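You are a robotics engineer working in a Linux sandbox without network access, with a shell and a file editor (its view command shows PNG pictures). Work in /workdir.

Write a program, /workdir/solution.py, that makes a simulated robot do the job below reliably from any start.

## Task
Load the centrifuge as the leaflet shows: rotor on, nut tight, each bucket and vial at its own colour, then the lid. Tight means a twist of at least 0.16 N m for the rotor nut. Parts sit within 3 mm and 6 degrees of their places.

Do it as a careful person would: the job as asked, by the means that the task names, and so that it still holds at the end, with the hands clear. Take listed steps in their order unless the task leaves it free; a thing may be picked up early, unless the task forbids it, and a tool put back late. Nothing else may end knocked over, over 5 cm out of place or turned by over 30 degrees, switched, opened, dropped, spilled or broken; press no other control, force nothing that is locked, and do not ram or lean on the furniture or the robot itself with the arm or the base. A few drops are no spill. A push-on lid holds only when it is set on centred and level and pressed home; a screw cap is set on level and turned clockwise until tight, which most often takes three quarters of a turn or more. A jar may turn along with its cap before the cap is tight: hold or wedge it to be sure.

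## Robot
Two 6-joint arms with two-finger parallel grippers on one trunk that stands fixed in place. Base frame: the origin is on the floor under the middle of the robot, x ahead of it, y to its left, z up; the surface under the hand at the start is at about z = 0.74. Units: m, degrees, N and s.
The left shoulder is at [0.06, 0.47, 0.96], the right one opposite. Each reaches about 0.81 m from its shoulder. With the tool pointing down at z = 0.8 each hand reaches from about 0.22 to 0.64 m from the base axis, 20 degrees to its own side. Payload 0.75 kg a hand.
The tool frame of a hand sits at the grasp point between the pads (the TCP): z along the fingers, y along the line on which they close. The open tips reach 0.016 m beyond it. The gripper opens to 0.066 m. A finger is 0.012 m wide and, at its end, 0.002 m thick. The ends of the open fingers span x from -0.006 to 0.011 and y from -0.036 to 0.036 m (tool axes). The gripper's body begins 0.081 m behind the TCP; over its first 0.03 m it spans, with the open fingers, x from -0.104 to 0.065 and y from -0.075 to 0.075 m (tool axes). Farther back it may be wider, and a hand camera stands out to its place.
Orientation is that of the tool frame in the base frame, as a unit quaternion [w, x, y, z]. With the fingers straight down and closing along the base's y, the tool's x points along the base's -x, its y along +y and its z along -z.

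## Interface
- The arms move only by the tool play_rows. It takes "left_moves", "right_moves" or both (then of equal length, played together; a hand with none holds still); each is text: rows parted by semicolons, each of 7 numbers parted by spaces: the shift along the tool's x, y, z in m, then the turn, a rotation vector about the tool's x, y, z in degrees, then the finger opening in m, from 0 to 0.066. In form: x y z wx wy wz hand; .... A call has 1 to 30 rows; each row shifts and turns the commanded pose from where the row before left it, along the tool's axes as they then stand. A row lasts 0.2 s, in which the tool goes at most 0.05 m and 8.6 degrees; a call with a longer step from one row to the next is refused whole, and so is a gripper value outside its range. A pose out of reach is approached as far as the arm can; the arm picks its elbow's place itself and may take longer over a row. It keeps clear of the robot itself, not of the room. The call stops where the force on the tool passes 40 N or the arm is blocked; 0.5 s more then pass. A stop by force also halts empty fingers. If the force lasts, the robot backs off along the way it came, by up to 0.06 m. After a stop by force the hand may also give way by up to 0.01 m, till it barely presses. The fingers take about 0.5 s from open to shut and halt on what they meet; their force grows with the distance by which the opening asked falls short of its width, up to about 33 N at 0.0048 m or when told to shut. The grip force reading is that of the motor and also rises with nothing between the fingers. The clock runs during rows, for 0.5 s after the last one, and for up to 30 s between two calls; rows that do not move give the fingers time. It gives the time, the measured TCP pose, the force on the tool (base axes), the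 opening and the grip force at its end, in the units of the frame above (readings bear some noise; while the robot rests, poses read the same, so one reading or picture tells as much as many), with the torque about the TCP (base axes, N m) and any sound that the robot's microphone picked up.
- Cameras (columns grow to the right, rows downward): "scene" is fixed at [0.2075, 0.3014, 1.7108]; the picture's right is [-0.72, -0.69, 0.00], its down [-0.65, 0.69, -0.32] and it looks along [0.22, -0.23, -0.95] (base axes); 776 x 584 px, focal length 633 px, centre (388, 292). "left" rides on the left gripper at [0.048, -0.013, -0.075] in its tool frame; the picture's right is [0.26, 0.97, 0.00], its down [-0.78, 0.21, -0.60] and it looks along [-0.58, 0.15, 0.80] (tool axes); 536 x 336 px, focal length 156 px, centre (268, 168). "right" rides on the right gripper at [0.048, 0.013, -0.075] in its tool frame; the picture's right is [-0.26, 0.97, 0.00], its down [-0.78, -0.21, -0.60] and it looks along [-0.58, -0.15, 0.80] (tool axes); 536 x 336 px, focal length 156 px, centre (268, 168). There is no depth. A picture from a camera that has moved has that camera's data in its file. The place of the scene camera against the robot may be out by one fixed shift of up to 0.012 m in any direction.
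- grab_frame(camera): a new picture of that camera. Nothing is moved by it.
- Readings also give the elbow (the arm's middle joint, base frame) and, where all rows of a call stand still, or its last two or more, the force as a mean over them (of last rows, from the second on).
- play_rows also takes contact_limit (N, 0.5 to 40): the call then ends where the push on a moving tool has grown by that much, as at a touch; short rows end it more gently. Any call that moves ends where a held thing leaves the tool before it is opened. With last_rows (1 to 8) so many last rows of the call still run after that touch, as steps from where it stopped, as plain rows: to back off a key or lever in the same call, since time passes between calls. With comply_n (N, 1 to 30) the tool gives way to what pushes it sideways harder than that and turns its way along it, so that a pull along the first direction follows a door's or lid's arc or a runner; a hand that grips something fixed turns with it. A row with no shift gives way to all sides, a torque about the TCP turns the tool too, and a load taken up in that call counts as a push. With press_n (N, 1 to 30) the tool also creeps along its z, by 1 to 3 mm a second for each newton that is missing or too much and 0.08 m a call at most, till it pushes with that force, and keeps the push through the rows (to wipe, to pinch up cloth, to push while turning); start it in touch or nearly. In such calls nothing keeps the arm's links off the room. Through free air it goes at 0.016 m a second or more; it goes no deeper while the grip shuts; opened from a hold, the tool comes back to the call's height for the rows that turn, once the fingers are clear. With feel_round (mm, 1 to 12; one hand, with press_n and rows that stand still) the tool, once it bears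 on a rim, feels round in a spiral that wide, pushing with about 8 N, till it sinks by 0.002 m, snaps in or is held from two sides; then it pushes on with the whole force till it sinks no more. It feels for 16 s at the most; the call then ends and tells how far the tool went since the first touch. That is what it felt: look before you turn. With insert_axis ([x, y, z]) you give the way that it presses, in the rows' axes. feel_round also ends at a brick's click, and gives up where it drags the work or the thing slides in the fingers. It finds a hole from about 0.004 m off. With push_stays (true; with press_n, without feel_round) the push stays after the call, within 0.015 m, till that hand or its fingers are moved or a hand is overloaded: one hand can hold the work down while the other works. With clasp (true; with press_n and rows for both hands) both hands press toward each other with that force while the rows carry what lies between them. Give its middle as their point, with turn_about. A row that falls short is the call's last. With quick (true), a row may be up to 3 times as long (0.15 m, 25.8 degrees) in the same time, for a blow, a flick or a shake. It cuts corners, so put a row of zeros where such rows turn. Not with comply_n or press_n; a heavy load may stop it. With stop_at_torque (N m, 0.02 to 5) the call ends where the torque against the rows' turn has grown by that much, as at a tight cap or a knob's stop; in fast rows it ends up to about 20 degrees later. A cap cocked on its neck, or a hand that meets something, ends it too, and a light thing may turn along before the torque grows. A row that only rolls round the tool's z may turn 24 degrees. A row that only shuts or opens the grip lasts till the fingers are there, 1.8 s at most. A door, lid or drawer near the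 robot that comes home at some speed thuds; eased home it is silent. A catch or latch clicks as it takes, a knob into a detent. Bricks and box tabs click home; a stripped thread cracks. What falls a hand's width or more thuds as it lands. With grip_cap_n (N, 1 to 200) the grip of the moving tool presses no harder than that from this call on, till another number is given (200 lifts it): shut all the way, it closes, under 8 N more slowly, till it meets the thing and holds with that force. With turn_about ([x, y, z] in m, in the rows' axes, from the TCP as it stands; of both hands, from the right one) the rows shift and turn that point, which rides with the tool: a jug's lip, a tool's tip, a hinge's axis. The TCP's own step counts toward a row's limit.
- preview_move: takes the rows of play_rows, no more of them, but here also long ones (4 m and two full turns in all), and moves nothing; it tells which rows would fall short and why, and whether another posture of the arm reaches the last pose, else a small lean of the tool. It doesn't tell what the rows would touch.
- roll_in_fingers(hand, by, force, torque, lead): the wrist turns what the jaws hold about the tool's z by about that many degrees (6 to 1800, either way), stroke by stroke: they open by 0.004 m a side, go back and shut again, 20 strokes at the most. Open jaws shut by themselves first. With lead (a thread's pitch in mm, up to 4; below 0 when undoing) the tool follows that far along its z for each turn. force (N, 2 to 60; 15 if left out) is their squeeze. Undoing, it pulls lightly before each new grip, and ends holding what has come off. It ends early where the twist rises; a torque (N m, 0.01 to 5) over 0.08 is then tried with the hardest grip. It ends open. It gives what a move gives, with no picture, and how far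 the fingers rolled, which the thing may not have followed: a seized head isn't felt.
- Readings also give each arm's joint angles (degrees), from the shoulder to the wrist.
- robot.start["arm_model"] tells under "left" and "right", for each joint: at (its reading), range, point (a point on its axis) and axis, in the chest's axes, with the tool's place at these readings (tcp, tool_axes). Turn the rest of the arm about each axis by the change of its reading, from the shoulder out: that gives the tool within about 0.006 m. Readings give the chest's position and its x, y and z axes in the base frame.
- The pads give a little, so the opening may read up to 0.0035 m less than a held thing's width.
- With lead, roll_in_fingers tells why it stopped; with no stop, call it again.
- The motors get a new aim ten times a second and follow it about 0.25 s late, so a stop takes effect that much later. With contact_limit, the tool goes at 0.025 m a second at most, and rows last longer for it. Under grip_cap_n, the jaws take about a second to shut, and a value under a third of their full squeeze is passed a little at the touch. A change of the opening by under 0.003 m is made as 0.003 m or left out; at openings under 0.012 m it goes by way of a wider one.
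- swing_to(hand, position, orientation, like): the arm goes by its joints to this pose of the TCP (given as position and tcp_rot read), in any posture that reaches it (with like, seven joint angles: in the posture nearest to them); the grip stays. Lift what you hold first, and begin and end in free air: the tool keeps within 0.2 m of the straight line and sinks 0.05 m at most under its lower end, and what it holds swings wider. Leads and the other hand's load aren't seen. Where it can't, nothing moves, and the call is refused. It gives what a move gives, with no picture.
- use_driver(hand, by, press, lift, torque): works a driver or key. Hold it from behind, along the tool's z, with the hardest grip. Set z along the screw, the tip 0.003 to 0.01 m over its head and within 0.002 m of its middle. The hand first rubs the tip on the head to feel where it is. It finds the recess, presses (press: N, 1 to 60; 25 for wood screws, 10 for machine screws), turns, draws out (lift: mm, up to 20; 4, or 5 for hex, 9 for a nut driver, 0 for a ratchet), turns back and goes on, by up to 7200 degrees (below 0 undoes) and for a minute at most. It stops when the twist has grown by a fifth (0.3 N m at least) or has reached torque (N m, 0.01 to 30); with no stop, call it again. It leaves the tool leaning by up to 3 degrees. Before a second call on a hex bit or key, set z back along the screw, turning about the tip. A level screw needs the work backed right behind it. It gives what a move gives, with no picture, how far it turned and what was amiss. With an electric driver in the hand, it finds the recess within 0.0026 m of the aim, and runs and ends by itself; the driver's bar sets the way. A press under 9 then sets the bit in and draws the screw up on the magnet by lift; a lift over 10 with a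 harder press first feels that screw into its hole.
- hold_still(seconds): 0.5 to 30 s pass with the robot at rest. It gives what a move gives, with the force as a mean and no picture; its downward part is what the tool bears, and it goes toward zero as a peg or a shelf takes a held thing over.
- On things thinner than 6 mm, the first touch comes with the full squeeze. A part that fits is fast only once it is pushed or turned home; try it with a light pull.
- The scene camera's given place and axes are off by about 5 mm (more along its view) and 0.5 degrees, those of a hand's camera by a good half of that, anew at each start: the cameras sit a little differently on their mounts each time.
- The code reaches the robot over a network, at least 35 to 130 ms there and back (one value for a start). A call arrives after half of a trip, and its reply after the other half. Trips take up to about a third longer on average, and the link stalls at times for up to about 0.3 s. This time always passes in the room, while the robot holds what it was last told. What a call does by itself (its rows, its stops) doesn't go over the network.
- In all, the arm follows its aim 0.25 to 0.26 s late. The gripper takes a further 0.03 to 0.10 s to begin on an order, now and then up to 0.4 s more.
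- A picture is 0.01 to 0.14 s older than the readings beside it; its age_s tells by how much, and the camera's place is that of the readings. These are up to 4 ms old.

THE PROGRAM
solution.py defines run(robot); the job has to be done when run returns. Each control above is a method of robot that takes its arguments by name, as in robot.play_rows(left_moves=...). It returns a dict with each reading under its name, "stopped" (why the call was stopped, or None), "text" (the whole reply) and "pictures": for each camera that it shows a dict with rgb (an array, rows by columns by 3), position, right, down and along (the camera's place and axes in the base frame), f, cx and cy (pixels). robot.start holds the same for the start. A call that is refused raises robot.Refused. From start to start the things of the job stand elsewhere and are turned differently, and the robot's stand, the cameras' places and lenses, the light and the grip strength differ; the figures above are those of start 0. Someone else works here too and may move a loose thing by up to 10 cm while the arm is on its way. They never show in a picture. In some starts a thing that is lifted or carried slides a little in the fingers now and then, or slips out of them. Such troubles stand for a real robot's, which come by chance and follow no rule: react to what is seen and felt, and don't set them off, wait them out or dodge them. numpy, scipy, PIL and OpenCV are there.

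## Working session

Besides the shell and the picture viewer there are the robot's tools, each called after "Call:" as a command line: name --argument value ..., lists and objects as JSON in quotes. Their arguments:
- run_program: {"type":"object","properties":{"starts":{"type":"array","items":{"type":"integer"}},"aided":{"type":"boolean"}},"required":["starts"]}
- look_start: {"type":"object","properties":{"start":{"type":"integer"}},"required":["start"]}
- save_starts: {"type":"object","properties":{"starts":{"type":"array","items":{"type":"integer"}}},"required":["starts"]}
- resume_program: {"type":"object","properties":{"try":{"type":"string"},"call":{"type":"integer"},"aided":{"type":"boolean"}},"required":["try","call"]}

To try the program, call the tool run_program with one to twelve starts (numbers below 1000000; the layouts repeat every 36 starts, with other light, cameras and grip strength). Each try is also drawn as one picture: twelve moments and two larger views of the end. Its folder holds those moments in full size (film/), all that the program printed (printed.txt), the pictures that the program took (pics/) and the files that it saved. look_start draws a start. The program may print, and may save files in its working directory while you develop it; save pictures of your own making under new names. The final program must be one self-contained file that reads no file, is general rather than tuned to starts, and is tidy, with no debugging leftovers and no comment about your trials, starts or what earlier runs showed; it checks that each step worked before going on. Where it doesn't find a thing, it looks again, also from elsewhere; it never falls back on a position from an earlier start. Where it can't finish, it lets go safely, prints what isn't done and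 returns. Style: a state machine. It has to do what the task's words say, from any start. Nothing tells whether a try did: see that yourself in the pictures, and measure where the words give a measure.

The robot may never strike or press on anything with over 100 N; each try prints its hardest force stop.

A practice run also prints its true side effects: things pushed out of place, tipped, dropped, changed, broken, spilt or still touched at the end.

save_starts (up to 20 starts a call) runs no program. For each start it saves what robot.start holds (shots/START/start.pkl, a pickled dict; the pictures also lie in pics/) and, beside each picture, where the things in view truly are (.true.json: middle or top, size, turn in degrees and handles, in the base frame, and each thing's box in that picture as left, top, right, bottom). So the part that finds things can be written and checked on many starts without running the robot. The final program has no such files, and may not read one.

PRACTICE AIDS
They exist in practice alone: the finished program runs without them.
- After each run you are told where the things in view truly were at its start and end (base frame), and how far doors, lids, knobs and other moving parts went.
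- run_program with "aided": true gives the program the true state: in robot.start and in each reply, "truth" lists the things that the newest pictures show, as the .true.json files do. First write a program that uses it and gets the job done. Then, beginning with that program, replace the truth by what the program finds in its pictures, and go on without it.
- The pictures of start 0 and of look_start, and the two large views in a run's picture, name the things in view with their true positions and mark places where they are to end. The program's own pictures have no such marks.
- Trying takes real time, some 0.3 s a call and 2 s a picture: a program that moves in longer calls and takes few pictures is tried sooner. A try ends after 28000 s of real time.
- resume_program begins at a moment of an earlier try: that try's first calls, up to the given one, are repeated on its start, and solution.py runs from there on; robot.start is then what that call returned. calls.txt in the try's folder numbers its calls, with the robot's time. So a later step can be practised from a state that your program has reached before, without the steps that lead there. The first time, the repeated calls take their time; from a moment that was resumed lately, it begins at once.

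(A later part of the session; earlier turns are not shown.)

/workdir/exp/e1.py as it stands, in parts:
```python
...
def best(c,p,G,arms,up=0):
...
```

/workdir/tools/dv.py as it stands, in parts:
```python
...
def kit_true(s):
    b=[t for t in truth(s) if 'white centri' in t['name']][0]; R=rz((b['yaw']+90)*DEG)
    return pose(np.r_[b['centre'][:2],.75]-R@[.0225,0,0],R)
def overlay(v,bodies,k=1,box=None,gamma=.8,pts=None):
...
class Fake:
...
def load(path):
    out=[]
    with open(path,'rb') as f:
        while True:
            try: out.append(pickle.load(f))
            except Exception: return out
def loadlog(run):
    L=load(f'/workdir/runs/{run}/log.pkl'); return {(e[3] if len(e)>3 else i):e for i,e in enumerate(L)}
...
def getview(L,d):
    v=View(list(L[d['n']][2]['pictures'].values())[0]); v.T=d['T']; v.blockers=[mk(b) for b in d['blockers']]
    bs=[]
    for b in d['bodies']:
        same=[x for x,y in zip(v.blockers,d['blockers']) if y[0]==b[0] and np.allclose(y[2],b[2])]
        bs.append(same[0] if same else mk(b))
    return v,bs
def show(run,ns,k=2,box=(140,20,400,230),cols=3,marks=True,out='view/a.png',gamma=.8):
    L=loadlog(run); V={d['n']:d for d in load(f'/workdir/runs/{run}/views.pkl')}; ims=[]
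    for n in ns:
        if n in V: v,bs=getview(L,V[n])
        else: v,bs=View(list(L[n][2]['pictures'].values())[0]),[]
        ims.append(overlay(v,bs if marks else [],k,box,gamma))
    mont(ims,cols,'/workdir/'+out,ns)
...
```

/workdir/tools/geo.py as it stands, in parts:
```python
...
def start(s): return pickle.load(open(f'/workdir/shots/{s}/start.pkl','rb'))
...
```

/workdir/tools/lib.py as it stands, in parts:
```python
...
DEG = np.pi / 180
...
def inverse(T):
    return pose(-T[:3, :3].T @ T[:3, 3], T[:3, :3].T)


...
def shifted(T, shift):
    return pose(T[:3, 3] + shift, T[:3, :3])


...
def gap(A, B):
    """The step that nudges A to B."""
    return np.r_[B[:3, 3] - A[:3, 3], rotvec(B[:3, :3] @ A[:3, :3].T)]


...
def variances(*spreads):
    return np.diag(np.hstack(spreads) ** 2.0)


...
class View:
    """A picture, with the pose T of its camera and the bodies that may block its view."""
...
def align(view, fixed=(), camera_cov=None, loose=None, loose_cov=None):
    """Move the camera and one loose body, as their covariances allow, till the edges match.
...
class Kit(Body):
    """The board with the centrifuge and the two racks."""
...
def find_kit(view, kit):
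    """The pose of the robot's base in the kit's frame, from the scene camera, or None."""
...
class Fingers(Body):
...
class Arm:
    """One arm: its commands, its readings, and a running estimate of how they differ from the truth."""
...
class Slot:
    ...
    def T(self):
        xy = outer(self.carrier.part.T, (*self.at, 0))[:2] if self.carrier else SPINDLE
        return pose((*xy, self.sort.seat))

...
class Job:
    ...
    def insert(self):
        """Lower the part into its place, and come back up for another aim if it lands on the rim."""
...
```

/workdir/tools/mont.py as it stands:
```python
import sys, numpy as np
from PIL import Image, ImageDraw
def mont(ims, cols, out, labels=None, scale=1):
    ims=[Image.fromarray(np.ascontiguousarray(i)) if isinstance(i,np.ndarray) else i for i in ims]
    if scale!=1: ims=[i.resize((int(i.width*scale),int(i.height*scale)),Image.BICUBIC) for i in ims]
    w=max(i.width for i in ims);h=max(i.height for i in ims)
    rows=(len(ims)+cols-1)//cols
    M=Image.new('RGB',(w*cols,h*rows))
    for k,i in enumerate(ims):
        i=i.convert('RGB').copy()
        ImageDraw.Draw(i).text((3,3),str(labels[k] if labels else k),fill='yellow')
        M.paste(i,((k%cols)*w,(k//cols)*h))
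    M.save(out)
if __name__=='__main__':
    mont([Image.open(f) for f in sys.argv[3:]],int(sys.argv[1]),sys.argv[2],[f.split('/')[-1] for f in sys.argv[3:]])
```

View /workdir/view/a.png

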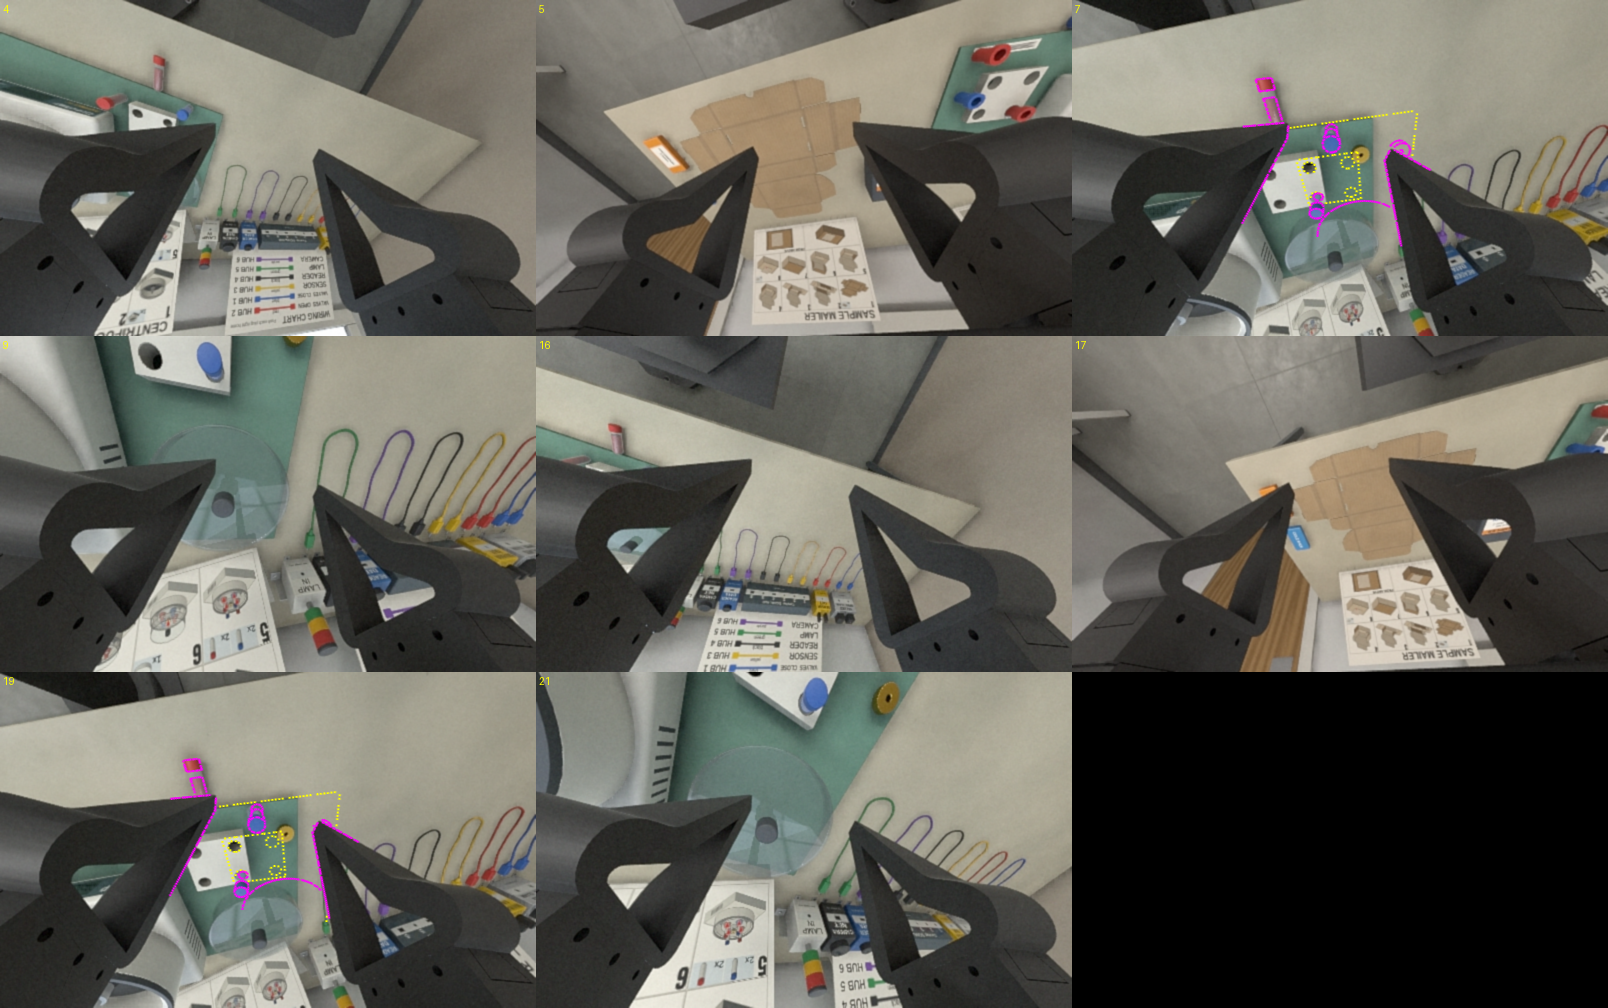

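```bash
cd /workdir/tools && cat > /tmp/t1.py <<'E'
import sys; sys.path.insert(0,'/workdir/tools')
from dv import *
L=loadlog('026_start207'); V={d['n']:d for d in load('/workdir/runs/026_start207/views.pkl')}
K=kit_true(27); ims=[]
v0=View(L[3][2]['pictures']['scene']); b=find_kit(v0,Kit()); print('base err',gap(inverse(b),K)*[1e3,1e3,1e3,57,57,57])
for n in (4,7,9,19,21):
    v=View(list(L[n][2]['pictures'].values())[0]); T0=b@v.given; best=None
    for dy in (-.04,-.02,0,.02,.04):
      for dx in (-.02,0,.02):
        v.T=shifted(T0,(dx,dy,0)); v.blockers=[Fingers(v.T@inverse(Arm(Fake(start(27)),'left').mount),.066),Kit()]
        f=align(v,[Kit()],variances([.01]*3,[3*DEG]*3)); 
        if best is None or f.hits[0]/f.samples[0]>best[0]: best=f.hits[0]/f.samples[0],f.samples[0],v.T
    v.T=best[2]; print(n,best[:2],gap(T0,v.T)*[1e3,1e3,1e3,57,57,57]); ims.append(overlay(v,[Kit()],1))
    v.T=T0; ims.append(overlay(v,[Kit()],1))
mont(ims[:6],2,'/workdir/view/a.png',list(range(6)))
E
python /tmp/t1.py; cd ../runs; for r in 025* 026* 023*; do grep -m5 ' look' $r/trace.txt | awk '{$1="";print}' | sed 's/look//; s/  */ /g' | tr '\n' '|' | cut -c1-200; echo; done
```

```text
base err [-12.58 -21.33   0.     0.     0.     0.43]
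4 (np.float64(0.8791208791208791), np.int64(91)) [-18.58  23.01   0.54   6.99  -0.85   2.94]
 115/115 d[-0.7 -6.4 0.6]4.3| 110/118 d[ 0.4 -0.1 -0.1]0.3| 109/122 d[-3.1 2.5 2.3]3.1| 148/180 d[-1.4 -4.5 -4.1]1.5| 69/84 d[0.5 0.3 0.9]0.4|

 90/94 d[ -8. -17.1 2.4]2.7| 118/131 d[-1.2 1.7 -1.3]0.5| 124/138 d[ -7.9 -18.6 2.4]3.4| 132/159 d[-0. -1.1 -1.6]0.6| 46/47 d[0.5 0.9 0.4]0.3|

 105/114 d[10.4 10.7 2.8]8.2| 122/133 d[-0.6 -4. 0.6]0.4| 87/96 d[ 0.6 -0.1 3.5]6.4| 99/115 d[ 0.6 -2.1 -0.8]0.3| 30/32 d[ 0. -0.5 0.2]0.2|

 104/111 d[ -9.9 -10.7 2.4]3.7| 180/192 d[-1.5 6.2 0.4]1.5| 111/126 d[-13.6 4.2 0.6]5.8| 130/152 d[ 1.5 -6.5 -3.3]1.3| 85/116 d[-0.1 -0.1 0.3]0.4|

 116/120 d[-1.1 -9.5 2.4]0.9| 150/150 d[-1.5 1.1 -1. ]0.6| 116/124 d[-2.6 -5.9 3. ]4.2| 140/166 d[ 0.7 -4.3 -1.6]1.2| 21/22 d[0.4 1.3 0.1]0.1|

 144/145 d[-1.2 1.2 -0.1]2.9| 201/202 d[-1. 1.4 0.9]0.1| 78/88 d[ 0.3 -2.6 4.6]1.9| 140/151 d[-0.4 -0.1 -3.2]0.6| 57/58 d[0.5 0.3 0.4]0.2|

 121/154 d[ 4.5 13.4 -1.2]0.6| 147/171 d[-0.2 -1.3 1.5]0.4| 91/114 d[4.8 8.9 2.5]1.3| 124/139 d[-0.6 0.4 -3.1]1.1| 60/62 d[0.7 0.7 0.2]0.2|

 92/96 d[ 4.3 -8.4 1.7]4.1| 119/133 d[-0.9 -0.9 -0.9]0.4| 109/121 d[ 1.5 -6.3 3.3]3.7| 180/222 d[ 0.2 -4.1 -1.2]1.7| 84/111 d[ 0.2 1.6 -0.6]0.4|

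 100/104 d[-4.1 3.5 2.8]3.7| 86/125 d[-3.9 2. -0.1]1.3| 98/122 d[-11.1 7. 2. ]3.2| 145/178 d[-0.6 -4.7 -2.7]0.7| 58/58 d[ 1.5 -0.3 1.3]0.5|

 120/123 d[-8.7 -8.4 0.7]3.6| 121/130 d[-1.4 1.3 -2.3]0.5| 104/116 d[-11.3 4.6 3.4]2.6| 140/181 d[ 0. -4.7 -5. ]1.3| 31/32 d[0.2 0.2 0.2]0.1|

 123/130 d[-5.7 7.8 0.3]2.4| 148/154 d[-1. -1.3 0.2]0.2| 98/116 d[-3.3 -0.7 3.1]1.6| 155/192 d[-1.4 2.9 -4.3]1.5| 33/37 d[ 0.1 2.9 -1.1]0.3|

 117/144 d[-6.7 5.8 0.8]2.1| 110/127 d[ 0.7 1.4 -0.2]0.6| 66/84 d[-0.9 11.7 2.7]1.2| 150/182 d[-4.6 1.3 -6.1]2.3| 18/19 d[1.5 0. 2.4]0.4|

 116/119 d[ 4.3 7.1 -0.5]2.2| 115/124 d[ 0.1 -0.7 -0.6]0.4| 87/137 d[5.4 6.5 3.4]3.1| 139/193 d[ 4.6 2.1 -2.2]1.6| 34/37 d[-0.4 0.7 -0.8]0.1|

 103/106 d[-4.2 0.6 3.1]3.5| 146/147 d[0.7 2.9 0.3]0.8| 118/136 d[ 1.4 -2.4 0.7]0.3| 150/182 d[-0.7 1. -1.9]0.6| 94/125 d[-0.1 2.7 0.2]0.2|

 125/137 d[5. 5.1 1.1]4.3| 145/147 d[ 0.6 -0.8 1.4]0.6| 114/126 d[ 7.3 -1.3 0.6]3.0| 134/156 d[ 0.2 -0.4 -0.1]0.3| 56/56 d[0.5 0.7 0.5]0.4|

 117/119 d[ 0. -5.6 0.8]3.0| 201/203 d[-1.1 0.6 1.2]0.2| 93/107 d[ 0.7 -8.1 4.8]2.5| 140/158 d[-1.1 -1. -2.7]1.0| 56/57 d[ 1. -0.3 0. ]0.2|

 112/116 d[-12.9 5.6 1.5]1.9| 107/120 d[0.2 3.3 0.2]0.4| 105/119 d[-13.6 11. 5.5]4.0| 174/232 d[ 0.6 -7.7 -5.1]1.1| 37/38 d[ 2. -0.5 2.7]0.5|

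 114/117 d[ 6.2 1. -0.4]0.5| 117/134 d[ 1.3 -1.3 1.7]0.4| 96/108 d[ 7.1 -3.3 1.8]4.1| 153/184 d[ 1.2 0. -1.8]0.6| 54/54 d[0.4 1.1 0.2]0.2|

 2 40/110 d[11.6 -2.8 -2.1]1.9| FAILED ['19/133', '41/130']| 39/110 d[2.9 0.1 0.2]0.8| FAILED ['24/153', '31/168']| 2 42/118 d[ 1. -1. -0.4]0.9|

 91/107 d[15.4 9.8 1.1]4.4| 112/121 d[ 0.3 -3.1 -0.3]0.3| 85/106 d[6.1 7.3 2.8]3.9| 170/207 d[ 4.2 0.2 -2.3]1.6| 68/87 d[ 0.8 1.8 -0.6]0.3|

 114/119 d[3.5 1.7 0.8]2.3| 126/134 d[ 0.9 0.4 -0.3]0.7| 107/127 d[ 5.9 -2. 2.7]2.7| 157/188 d[-0.3 3.3 -2.6]1.0| 136/162 d[-1.8 -0.4 0.7]0.5|

 123/124 d[-0.7 -0.7 -0.2]4.2| 127/133 d[ 0.9 1.3 -0.2]0.4| 87/103 d[2.1 4.5 3.8]1.1| 119/127 d[ 1.3 -2.5 -3.2]0.6| 48/48 d[0.3 0.1 0.5]0.3|

 97/106 d[10.9 12.9 2.2]7.5| 106/116 d[ 0.8 -4. 0.3]1.0| 99/106 d[6.2 1.5 2.7]6.1| 97/113 d[ 0.2 -0.8 0.1]0.6| 28/30 d[0.3 0.3 0.4]0.2|

 56/57 d[ -0.1 -16.3 0.8]3.1| 182/190 d[-1.4 -2.1 -2.2]1.4| 92/108 d[ -0.7 -15.6 3.1]2.9| 123/145 d[ 0.7 -2.2 -2.2]0.7| 58/58 d[0.9 1. 0.8]0.6|
Traceback (most recent call last):
  File "/tmp/t1.py", line 12, in <module>
    if best is None or f.hits[0]/f.samples[0]>best[0]: best=f.hits[0]/f.samples[0],f.samples[0],v.T
                       ~~~~~~~~~^~~~~~~~~~~~~
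ZeroDivisionError: division by zero
```

```bash
cd /workdir/tools && awk '$1>=14 && $1<=48' ../runs/026_start195/trace.txt | cut -c1-200;  awk '$1>=92 && $1<=100' ../runs/026_start195/trace.txt | cut -c1-260; python - <<'E'
from dv import *
show('026_start195',[16,20,24,26,28,31,33,35,42],k=2,box=(130,10,410,240),cols=3)
E
```

```text
 14   look 134/156 d[ 0.2 -0.4 -0.1]0.3
 14   stock - [] + []
 14 == choose t23 
 14 == approach t23 rotor[ 103. -220.   12.] t0 d590
 14   plan right lean 30 cost 3.5 op46 [35.  0. 93.] 0.0 True
 16   look 56/56 d[0.5 0.7 0.5]0.4
 16   stock - [] + []
 16 == grasp t32 
 17   move err [-2.5 -0.7 -3.1] 0.7 F [2.  2.7 4.2] tq-0.11 op45.9
 18   look 51/52 d[ 0.4 -0.  -0.2]0.3 rotor 434/484 [0.3 0.  0. ]0.1 z-0.0
 19   move err [-2.7 -1.7 -2.2] 1.0 F [-5.2 -3.9  2.9] tq-0.16 op45.9
 20   look 44/44 d[0.2 0.2 0. ]0.1 rotor 364/413 [ 0.  -0.1  0. ]0.0 z-0.0
 21   move err [ 0.2 -0.2 -0.3] 0.1 F [12.5 12.1 -5.8] tq-0.12 op45.9
 23   look 43/43 d[ 0.2 -0.1 -0.1]0.0 rotor 352/401 [-0.5 -0.7  0. ]0.3 z-0.0
 24   move err [-0.7 -0.4 -4.6] 0.4 F [ 2.4  1.4 -8.6] tq0.12 op31.1
 25   look 24/24 d[-0.   0.1 -0.1]0.0
 25     held 364/401 364/401[ 0.  0. -0.][-0.  0. -0.]
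 25 == insert t41 
 27   look 178/219 d[-0.5  1.1  0.8]0.1
 27     held 362/400 350/400[0.1 0.1 0. ][-0.  -0.  -0.1] off[-2.1  2.1 51.1]t0.5
 28   move err [ 0.5 -2.5 -7.4] 0.5 F [6.7 7.5 0.9] tq0.03 op31.1
 29   look 190/254 d[ 0.2 -0.1 -0.5]0.0
 29     held 361/401 359/400[0.1 0.  0. ][-0. -0. -0.] off[ 0.8 -2.9 29.1]t0.5
 30   move err [ 0.4 -1.4  2.3] 0.2 F [-12.6 -14.5  -3.3] tq0.01 op31.1
 31   move err [0.3 0.2 2.1] 0.3 F [-2.4 -2.8  0. ] tq0.02 op31.1
 32   look 182/254 d[-0.3  0.   0.1]0.1
 32     held 364/401 362/400[0.1 0.  0. ][ 0. -0. -0.] off[ 0.   0.2 26.2]t0.2
 33   STAB err [0.9 2.  9.5] 0.7 F [-1.1 -1.   8.9] tq0.08 op31.1
 34   look 181/257 d[-0.3 -0.   1.3]0.3
 34     held 342/395 334/395[ 1.  -0.1 -0.7][-0.2  3.7 -1.1] off[ 0.4  1.  21.9]t3.1
 35   move err [ 0.7  0.  -0.6] 0.5 F [ 4.7  4.3 -8.1] tq-0.03 op31.1
 36   move err [1.9 0.6 2.6] 0.3 F [15.6 18.6 -3. ] tq0.07 op31.1
 37   look 154/200 d[ 0.4  0.2 -1.4]0.2
 37     held 332/391 335/388[0. 0. 0.][0. 0. 0.] SLID[ 1.5  0.  -1.1][-0.5  4.8 -1.4] off[ 1.8  0.4 38.3]t1.0
 38   move err [ 1.2 -0.   3.3] 0.4 F [15.7 16.5 -5.1] tq0.04 op31.1
 39   move err [ 1.4  0.6 -1. ] 0.4 F [1.3 2.2 1.7] tq0.05 op31.1
 40   look 150/239 d[-0.6  0.3  1.5]0.3
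 40     held 340/388 340/388[ 0.  0. -0.][0. 0. 0.] off[ 0.9  0.8 24.5]t0.3
 41   STAB err [0.9 1.9 6.3] 0.9 F [3.5 4.2 4.8] tq0.03 op31.1
 42   look 154/227 d[-0.1  0.2  0. ]0.1
 42     held 58/388 325/386[0. 0. 0.][0. 0. 0.] SLID[ 2.3  0.1 -2.5][-1.7  9.7 -1.4] off[-0.9 -0.3 18.1]t8.7
 43   move err [-0.5 -0.2 -0.2] 0.2 F [ 1.   1.3 -8.9] tq-0.04 op31.1
 44   move err [ 0.9 -0.3  2.2] 0.2 F [12.4 14.3 -6. ] tq0.00 op31.1
 45   look 82/139 d[-0.3  0.3 -0.2]0.1
 45     held 318/383 321/383[-0.4 -0.   0.5][ 0.3 -1.8  0.1] off[ 0.9  0.4 38.9]t1.6
 46   move err [-0.5 -0.8 -0.5] 0.3 F [-10.7 -11.3  -2.5] tq-0.06 op31.1
 47   move err [0.3 0.9 2.5] 0.5 F [0.1 1.  0.8] tq0.01 op31.1
 48   look 100/164 d[0.  0.  0.2]0.1
 48     held 315/382 320/383[-0.4 -0.   0.5][ 0.3 -1.8  0.1] off[ 0.5  1.1 26.7]t0.5
 92   look 54/127 d[-0.4 -0.6  0.5]0.1
 92     held 131/428 160/458[0. 0. 0.][0. 0. 0.] SLID[10.7  0.7  0.2][-18.5   4.6  -4.1] off[-0.8  0.2 12.1]t4.2
 93   move err [-0.  -1.3  1.4] 0.3 F [ 1.7  0.9 -9.7] tq0.08 op31.1
 93 SETBACK the rotor does not go into its place
 93 == recover t111 
 94 == put_aside t112 
 95   move err [-0.5 -0.1  0.6] 0.2 F [ 1.1  0.9 -8.5] tq0.09 op31.1
 96   look 66/68 d[ 0.9 -0.1  2. ]0.3
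 96     held 29/462 80/436[0. 0. 0.][0. 0. 0.] SLID[16.   0.4 -1.3][-23.6   9.4  -4.7]
 96 == set_down t114 
 97    !! [('right hand out of reach, approached as far as the arm can', 'row 16 (row 16: joint 5 at its end (1 is at the shoulder); short by 0.02 m and 7.0 degrees)')]
 97 SETBACK the right arm could not reach its aim
 97 == recover t120 
 98 == put_aside t120 
 99    !! [('right hand out of reach, approached as far as the arm can', 'row 4 (row 4: joint 5 at its end (1 is at the shoulder); short by 0.007 m and 1.0 degrees)')]
 99 SETBACK the right arm could not reach its aim
 99 == recover t122 
100 == put_aside t123 Traceback (most recent call last):
  File "<stdin>", line 2, in <module>
  File "/workdir/tools/dv.py", line 58, in show
    else: v,bs=View(list(L[n][2]['pictures'].values())[0]),[]
                         ~~~~~~~^^^^^^^^^^^^
KeyError: 'pictures'
```

```bash
cd /workdir/tools && python - <<'E'
from dv import *
show('026_start195',[20,27,29,32,34,37,40,42,92],k=2,box=(130,10,410,240),cols=3)
E
awk '$1>=49 && $1<=92' ../runs/026_start195/trace.txt | grep -E 'STAB|held' | cut -c1-160
```

```text
 49   STAB err [ 0.7  2.  10.9] 1.2 F [-4.6 -5.4 10. ] tq0.02 op31.1
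 50     held 338/390 342/391[ 0.5  0.  -0.7][0.1 2.5 0.2] off[ 0.1  1.2 22.4]t3.2
 53     held 337/391 340/391[0. 0. 0.][0. 0. 0.] SLID[ 0.6  0.  -0.8][0.1 2.9 0.3] off[-0.4  0.6 36.9]t0.3
 56     held 341/391 342/391[0. 0. 0.][-0.  0. -0.] off[-0.9  0.  22.9]t0.3
 57   STAB err [ 0.8  2.4 10.4] 1.2 F [-2.2 -1.7  9. ] tq0.16 op31.1
 58     held 349/408 351/409[0. 0. 0.][0. 0. 0.] SLID[ 1.1  0.1 -1.9][0.2 6.3 0.3] off[ 0.6  0.8 21.5]t5.2
 61     held 342/403 339/401[-0.4 -0.1  0.8][-0.2 -2.8 -0.3] off[ 1.   2.1 50.9]t3.9
 64     held 346/403 346/402[0. 0. 0.][0. 0. 0.] SLID[-0.5 -0.1  0.9][-0.2 -2.8 -0.3] off[-0.4  1.9 28.8]t0.3
 65   STAB err [-1.1  2.6 12.5] 1.1 F [-7.9 -8.2 10.5] tq0.10 op31.1
 66     held 120/388 348/416[0. 0. 0.][0. 0. 0.] SLID[ 0.8  0.  -1.6][0.3 5.2 0.5] off[-2.1  1.8 24.1]t4.3
 69     held 348/416 349/416[-0.  -0.  -0.1][-0.1  0.1 -0. ] off[ 1.  -1.7 35.5]t0.4
 72     held 346/416 347/416[-0.1  0.  -0.1][-0.1  0.1 -0. ] off[-1.1  1.5 24.6]t0.4
 73   STAB err [-0.5  2.4 12.8] 1.0 F [-5.7 -5.5  9.8] tq0.20 op31.1
 74     held 112/414 322/431[0. 0. 0.][0. 0. 0.] SLID[ 0.5 -0.1 -1.2][0.2 4.2 0.1] off[-1.   1.9 24.2]t3.2
 77     held 327/436 326/437[ 0.1  0.  -0.3][-0.1  0.9 -0. ] off[ 2.1 -1.4 36.4]t0.7
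 80     held 326/435 327/435[ 0.   0.  -0.3][-0.   0.9 -0. ] off[ 1.5 -0.9 24. ]t0.4
 81   STAB err [ 1.5  0.6 11.5] 1.1 F [-5.7 -7.3 10.5] tq-0.06 op31.1
 82     held 198/445 206/446[ 0.2 -0.2 -1.3][-0.   4.1 -0.2] off[ 1.6 -0.1 23. ]t2.2
 85     held 68/444 196/446[0. 0. 0.][0. 0. 0.] SLID[ 0.5 -0.  -1.7][ 0.1  5.1 -0.2] off[-0.  -1.2 35.9]t1.3
 88     held 203/445 198/445[0. 0. 0.][ 0. -0.  0.] off[ 0.2 -0.7 23.4]t0.3
 89   STAB err [ 0.6  0.5 10.3] 1.0 F [-6.8 -8.1  8.9] tq-0.17 op31.1
 90     held 0/445 157/449[0. 0. 0.][0. 0. 0.] SLID[10.4  0.1  2.1][1.6 6.9 0.9] off[-0.5 -0.9 11.2]t5.9
 91   STAB err [ 2.3  0.8 21.5] 3.2 F [-15.3 -19.2  24.2] tq-0.24 op31.1
 92     held 131/428 160/458[0. 0. 0.][0. 0. 0.] SLID[10.7  0.7  0.2][-18.5   4.6  -4.1] off[-0.8  0.2 12.1]t4.2
```

View /workdir/view/a.png

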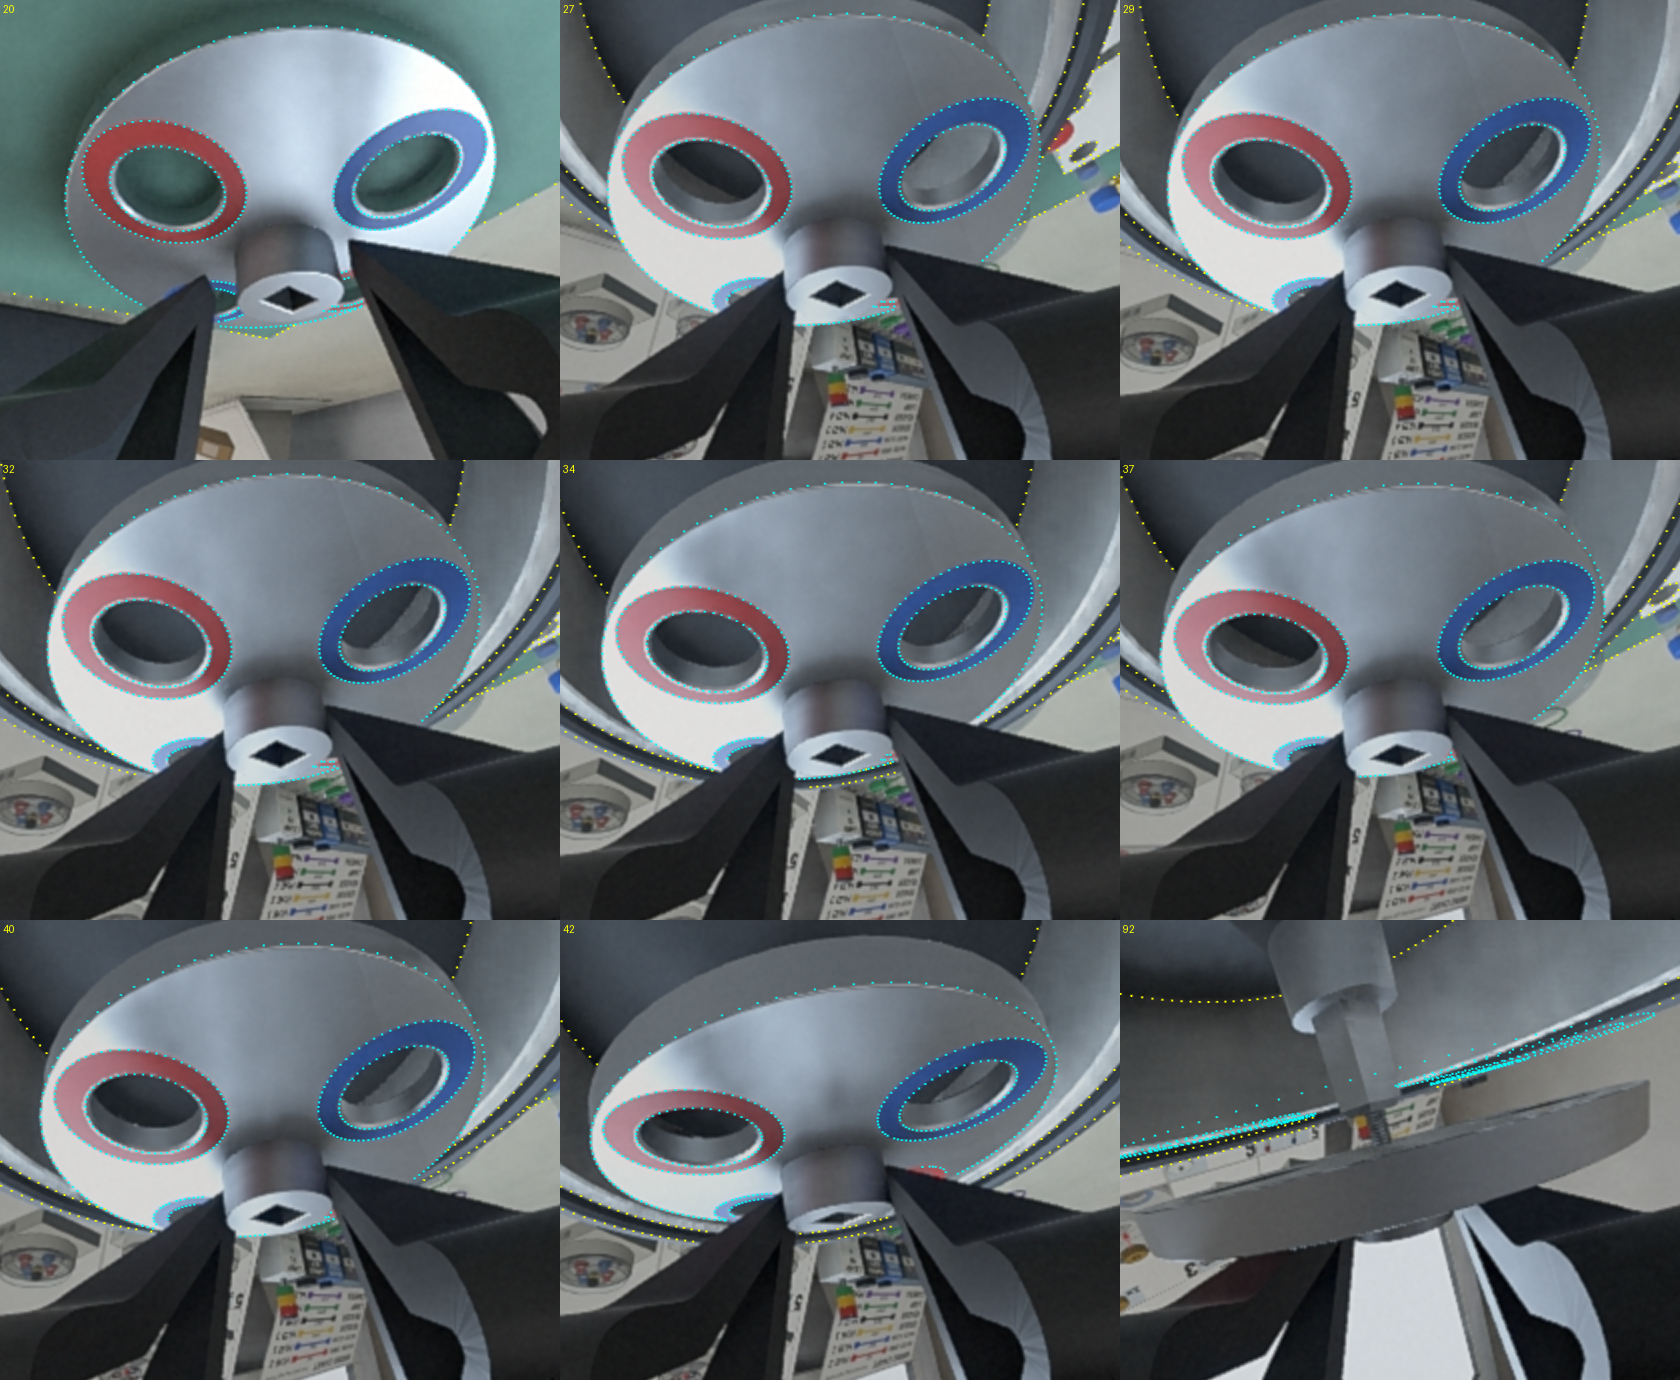

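```bash
cd /workdir/tools && awk '$1>=427 && $1<=452' ../runs/026_start214/trace.txt | cut -c1-170; echo; awk '$1>=366 && $1<=389' ../runs/026_start189/trace.txt | cut -c1-170; echo; awk '$1>=122 && $1<=365' ../runs/026_start190/trace.txt | grep -E 'look' | awk '{print $1,$(NF-5),$(NF-4),$NF}' | tr '\n' '|' | cut -c1-2000; python - <<'E'
from dv import *
L=loadlog('026_start214'); V={d['n']:d for d in load('/workdir/runs/026_start214/views.pkl')}
ims=[];labs=[]
for run,ns in (('026_start214',[443,445,447,450]),('026_start189',[378,381,387,389]),('026_start190',[125,200,345,400])):
    L=loadlog(run); V={d['n']:d for d in load(f'/workdir/runs/{run}/views.pkl')}
    for n in ns:
        n=min(V,key=lambda k:abs(k-n)); v,bs=getview(L,V[n]); ims.append(overlay(v,bs,2,(160,40,380,230))); labs.append(n)
mont(ims,4,'/workdir/view/a.png',labs)
E
```

```text
427   look 511/594 d[0.1 0.  0.2]0.2 bucket 70/84 [0.3 0.1 0.4]0.3 z66.4
427 == choose t640 
427 == approach t640 blue bucket[ -43. -339.    2.] t86 d729
427   plan right lean 90 cost 26.4 op35 [-68. -78.  55.] 0.0 False
429   look 74/74 d[ 0.2  0.1 -0.8]0.2
429   stock - [] + []
429 == grasp t651 
430   move err [ 2.4 -1.2  2.2] 0.5 F [1.1 1.3 3.2] tq-0.06 op35.8
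431   look 63/63 d[-0.  -0.2 -0.1]0.0 bucket 91/96 [ 0.1 -0.2  0.7]0.9 z0.9
432   move err [-0.4  1.9  0.4] 0.1 F [1.2 0.9 3.6] tq-0.02 op35.8
433   look 52/53 d[-0.2 -0.3 -0.2]0.1 bucket 102/106 [0.2 0.3 1.4]1.3 z2.3
434   move err [-1.1  0.  -1. ] 0.3 F [ 6.9  3.4 -6.7] tq0.02 op35.8
435   move err [ 0.1 -0.2  1.6] 0.3 F [ 7.9  2.6 -5. ] tq-0.07 op35.8
437   look 53/54 d[ 0.1  0.1 -0. ]0.0 bucket 66/73 [ 0.6 -0.5 -0.6]0.9 z1.7
438   move err [ 0.6  0.2 -0.2] 0.3 F [ 2.2  0.2 -7.3] tq0.07 op20.6
439   look 70/70 d[-0.2  0.5  0. ]0.1
439     held 66/74 67/75[-0.   0.  -0.1][-0.  0.  0.]
439 == set_down t661 
441   look 131/142 d[ 1.5 -1.4 -0.6]0.3
441     held 20/20 20/20[ 0. -0. -0.][-0.  0.  0.] off[ 0.2 -4.8 22.5]t1.1
442   move err [ 0.6 -0.8 -1.9] 0.5 F [-1.8 -6.   5.6] tq0.19 op20.6
443   look 119/135 d[ 0.2  0.  -0. ]0.0
443     held 20/20 20/20[ 0. -0. -0.][-0.  0.  0.] off[ 0.7 -0.8 10. ]t0.5
444   STAB err [ 1.  -0.6  4.4] 0.6 F [-2.7 -7.7  8.8] tq0.01 op20.6
445   look 115/139 d[0.1 0.1 0. ]0.0
445     held 46/47 45/45[ 0.  -0.1 -0. ][ 0.  0. -0.] off[ 1.2 -0.7  2.5]t0.5
446   STAB err [ 1.1 -0.4  7.2] 0.9 F [-3.3 -5.4 10.3] tq-0.21 op20.6
447   look 110/138 d[-0.1  0.1  0.1]0.1
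447     held 44/45 43/43[ 0.  -0.1 -0. ][ 0.   0.1 -0. ] off[ 1.3 -0.3  2.4]t0.9
447 == release t672 
449   move err [-0.4 -0.9  0.8] 0.5 F [ 2.4  7.3 -8.1] tq-0.04 op28.7
449 == check t675 blue bucket[-67. -78.  78.] t0 d913
450   look 115/116 d[ 0. -0. -0.]0.2 bucket 11/109 [ 0.1 -3.4  0. ]0.0 z55.0
450 SETBACK the blue bucket did not stay where it was put
450 == recover t675 
452   move err [-0.3  0.6  1.7] 0.2 F [ 3.   9.3 -7.6] tq-0.04 op35.8
452 == survey t679 

366   move err [ 0.7 -0.5  4.3] 0.2 F [ 4.8 -7.1 -5.2] tq-0.06 op27.5
367   look 177/211 d[ 0.4  0.1 -0.2]0.0
367     held 90/150 121/152[0. 0. 0.][0. 0. 0.] SLID[ 0.9 -0.1 -1.4][-0.   0.3  0. ]
367 == insert t521 
369   look 230/311 d[ 0.5 -2.1  0.6]0.6
369     held 133/153 137/154[-0.1  0.1  0.1][-0.  -0.2  0. ] off[-0.8 -4.7 70.1]t0.1
370   move err [ 0.  -3.6  5.7] 0.4 F [ 18.  -18.1  -0.6] tq0.08 op27.5
371   look 91/154 d[ 0.2 -0.1  0. ]0.1 rotor 160/190 [0.1 0.2 0. ]0.1 z94.5
371     held 134/153 136/153[-0.2  0.2  0.1][-0.1 -0.3  0.1] off[ 0.5 -4.2 58.8]t0.5
372   move err [ 0.3 -0.6  3.7] 0.4 F [ 14.9 -15.2  -0.5] tq0.11 op27.5
373   move err [-0.1 -0.1 -3.5] 0.2 F [ 3.1 -2.5  4. ] tq0.08 op27.5
374   look 121/146 d[ 0.   0.5 -0.2]0.2 rotor 174/207 [0.2 0.1 0.1]0.1 z94.6
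374     held 88/115 91/115[-0.2  0.1  0.2][-0.1 -0.3  0.1] off[-0.2 -0.  36.3]t0.2
375   STAB err [ 0.7  1.5 -1.7] 0.2 F [ 3.8 -2.4  3.1] tq0.08 op27.5
376   look 206/361 d[ 0.7  0.3 -0.1]0.2
376     held 70/96 73/98[-0.3  0.1  0.2][-0.  -0.5  0. ] off[ 1.2  1.8 25.2]t0.1
377   STAB err [1.6 2.4 0.2] 0.3 F [-10.1  11.9   3.8] tq-0.02 op27.5
378   look 224/378 d[ 1.5  0.  -0.2]0.4
378     held 1/35 0/0[-0.  0. -0.][-0.  0.  0.] off[ 2.7  2.3 13. ]t0.7
378 == release t534 
380   move err [-1.  -0.  -0.4] 0.3 F [ 0.9 -2.1 -4.9] tq-0.10 op35.4
380 == check t537 blue bucket[78.  2. 89.] t0 d904
381   look 201/330 d[ 0.7  0.3 -0. ]0.3 bucket 41/65 [-0.   0.   0.1]0.6 z66.1
381 SETBACK the blue bucket did not stay where it was put
381 == recover t537 
383   move err [-0.4  0.3  0.5] 0.2 F [ 0.7 -0.6 -6.4] tq-0.08 op42.5
383 == survey t541 
387   stock - [] + []
387 == review t548 
389   look 336/504 d[0.4 0.8 0.8]0.4
389 == search t554 
389 == choose t554 
389 == approach t554 blue bucket[ -13. -294.   23.] t0 d485
389   plan right lean 0 cost 16.3 op43 [-125.  -90.    0.] 0.0 False

122 nut 81/93 z125.9|124 nut 89/96 z125.8|130 74/90 [-0.1 z125.8|135 [ 0. z125.8|140 nut 72/91 z125.7|145 77/92 [-0.1 z125.6|150 nut 71/90 z125.5|155 nut 73/91 z125.4|160 nut 76/90 z125.3|165 72/92 [ z125.2|170 nut 75/92 z125.0|175 72/91 [ z124.9|180 nut 72/91 z124.8|185 69/91 [ z124.6|190 nut 77/91 z124.5|195 76/92 [ z124.3|200 78/91 [ z124.2|205 nut 75/90 z124.1|210 nut 73/92 z123.9|215 73/91 [ z123.7|220 nut 70/92 z123.7|225 nut 72/91 z123.5|230 nut 71/91 z123.4|235 nut 75/91 z123.3|240 78/92 [ z123.2|245 nut 74/92 z123.0|250 nut 73/91 z122.9|255 81/92 [ z122.7|260 74/92 [ z122.5|265 nut 79/90 z122.4|270 76/92 [ z122.2|275 nut 76/89 z122.1|280 76/92 [ z121.9|285 nut 75/91 z121.8|290 74/91 [ z121.7|295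 73/90 [ z121.6|300 nut 74/92 z121.4|305 nut 68/92 z121.3|310 nut 71/90 z121.2|315 nut 73/92 z121.0|320 nut 60/92 z121.1|325 nut 69/91 z120.7|330 66/91 [ z120.6|335 nut 62/92 z120.3|340 69/94 [0.1 z120.3|347 [ 0.1 z120.4|353 nut 69/90 z120.4|358 nut 69/92 z120.3|363 67/91 [ z120.3|
```

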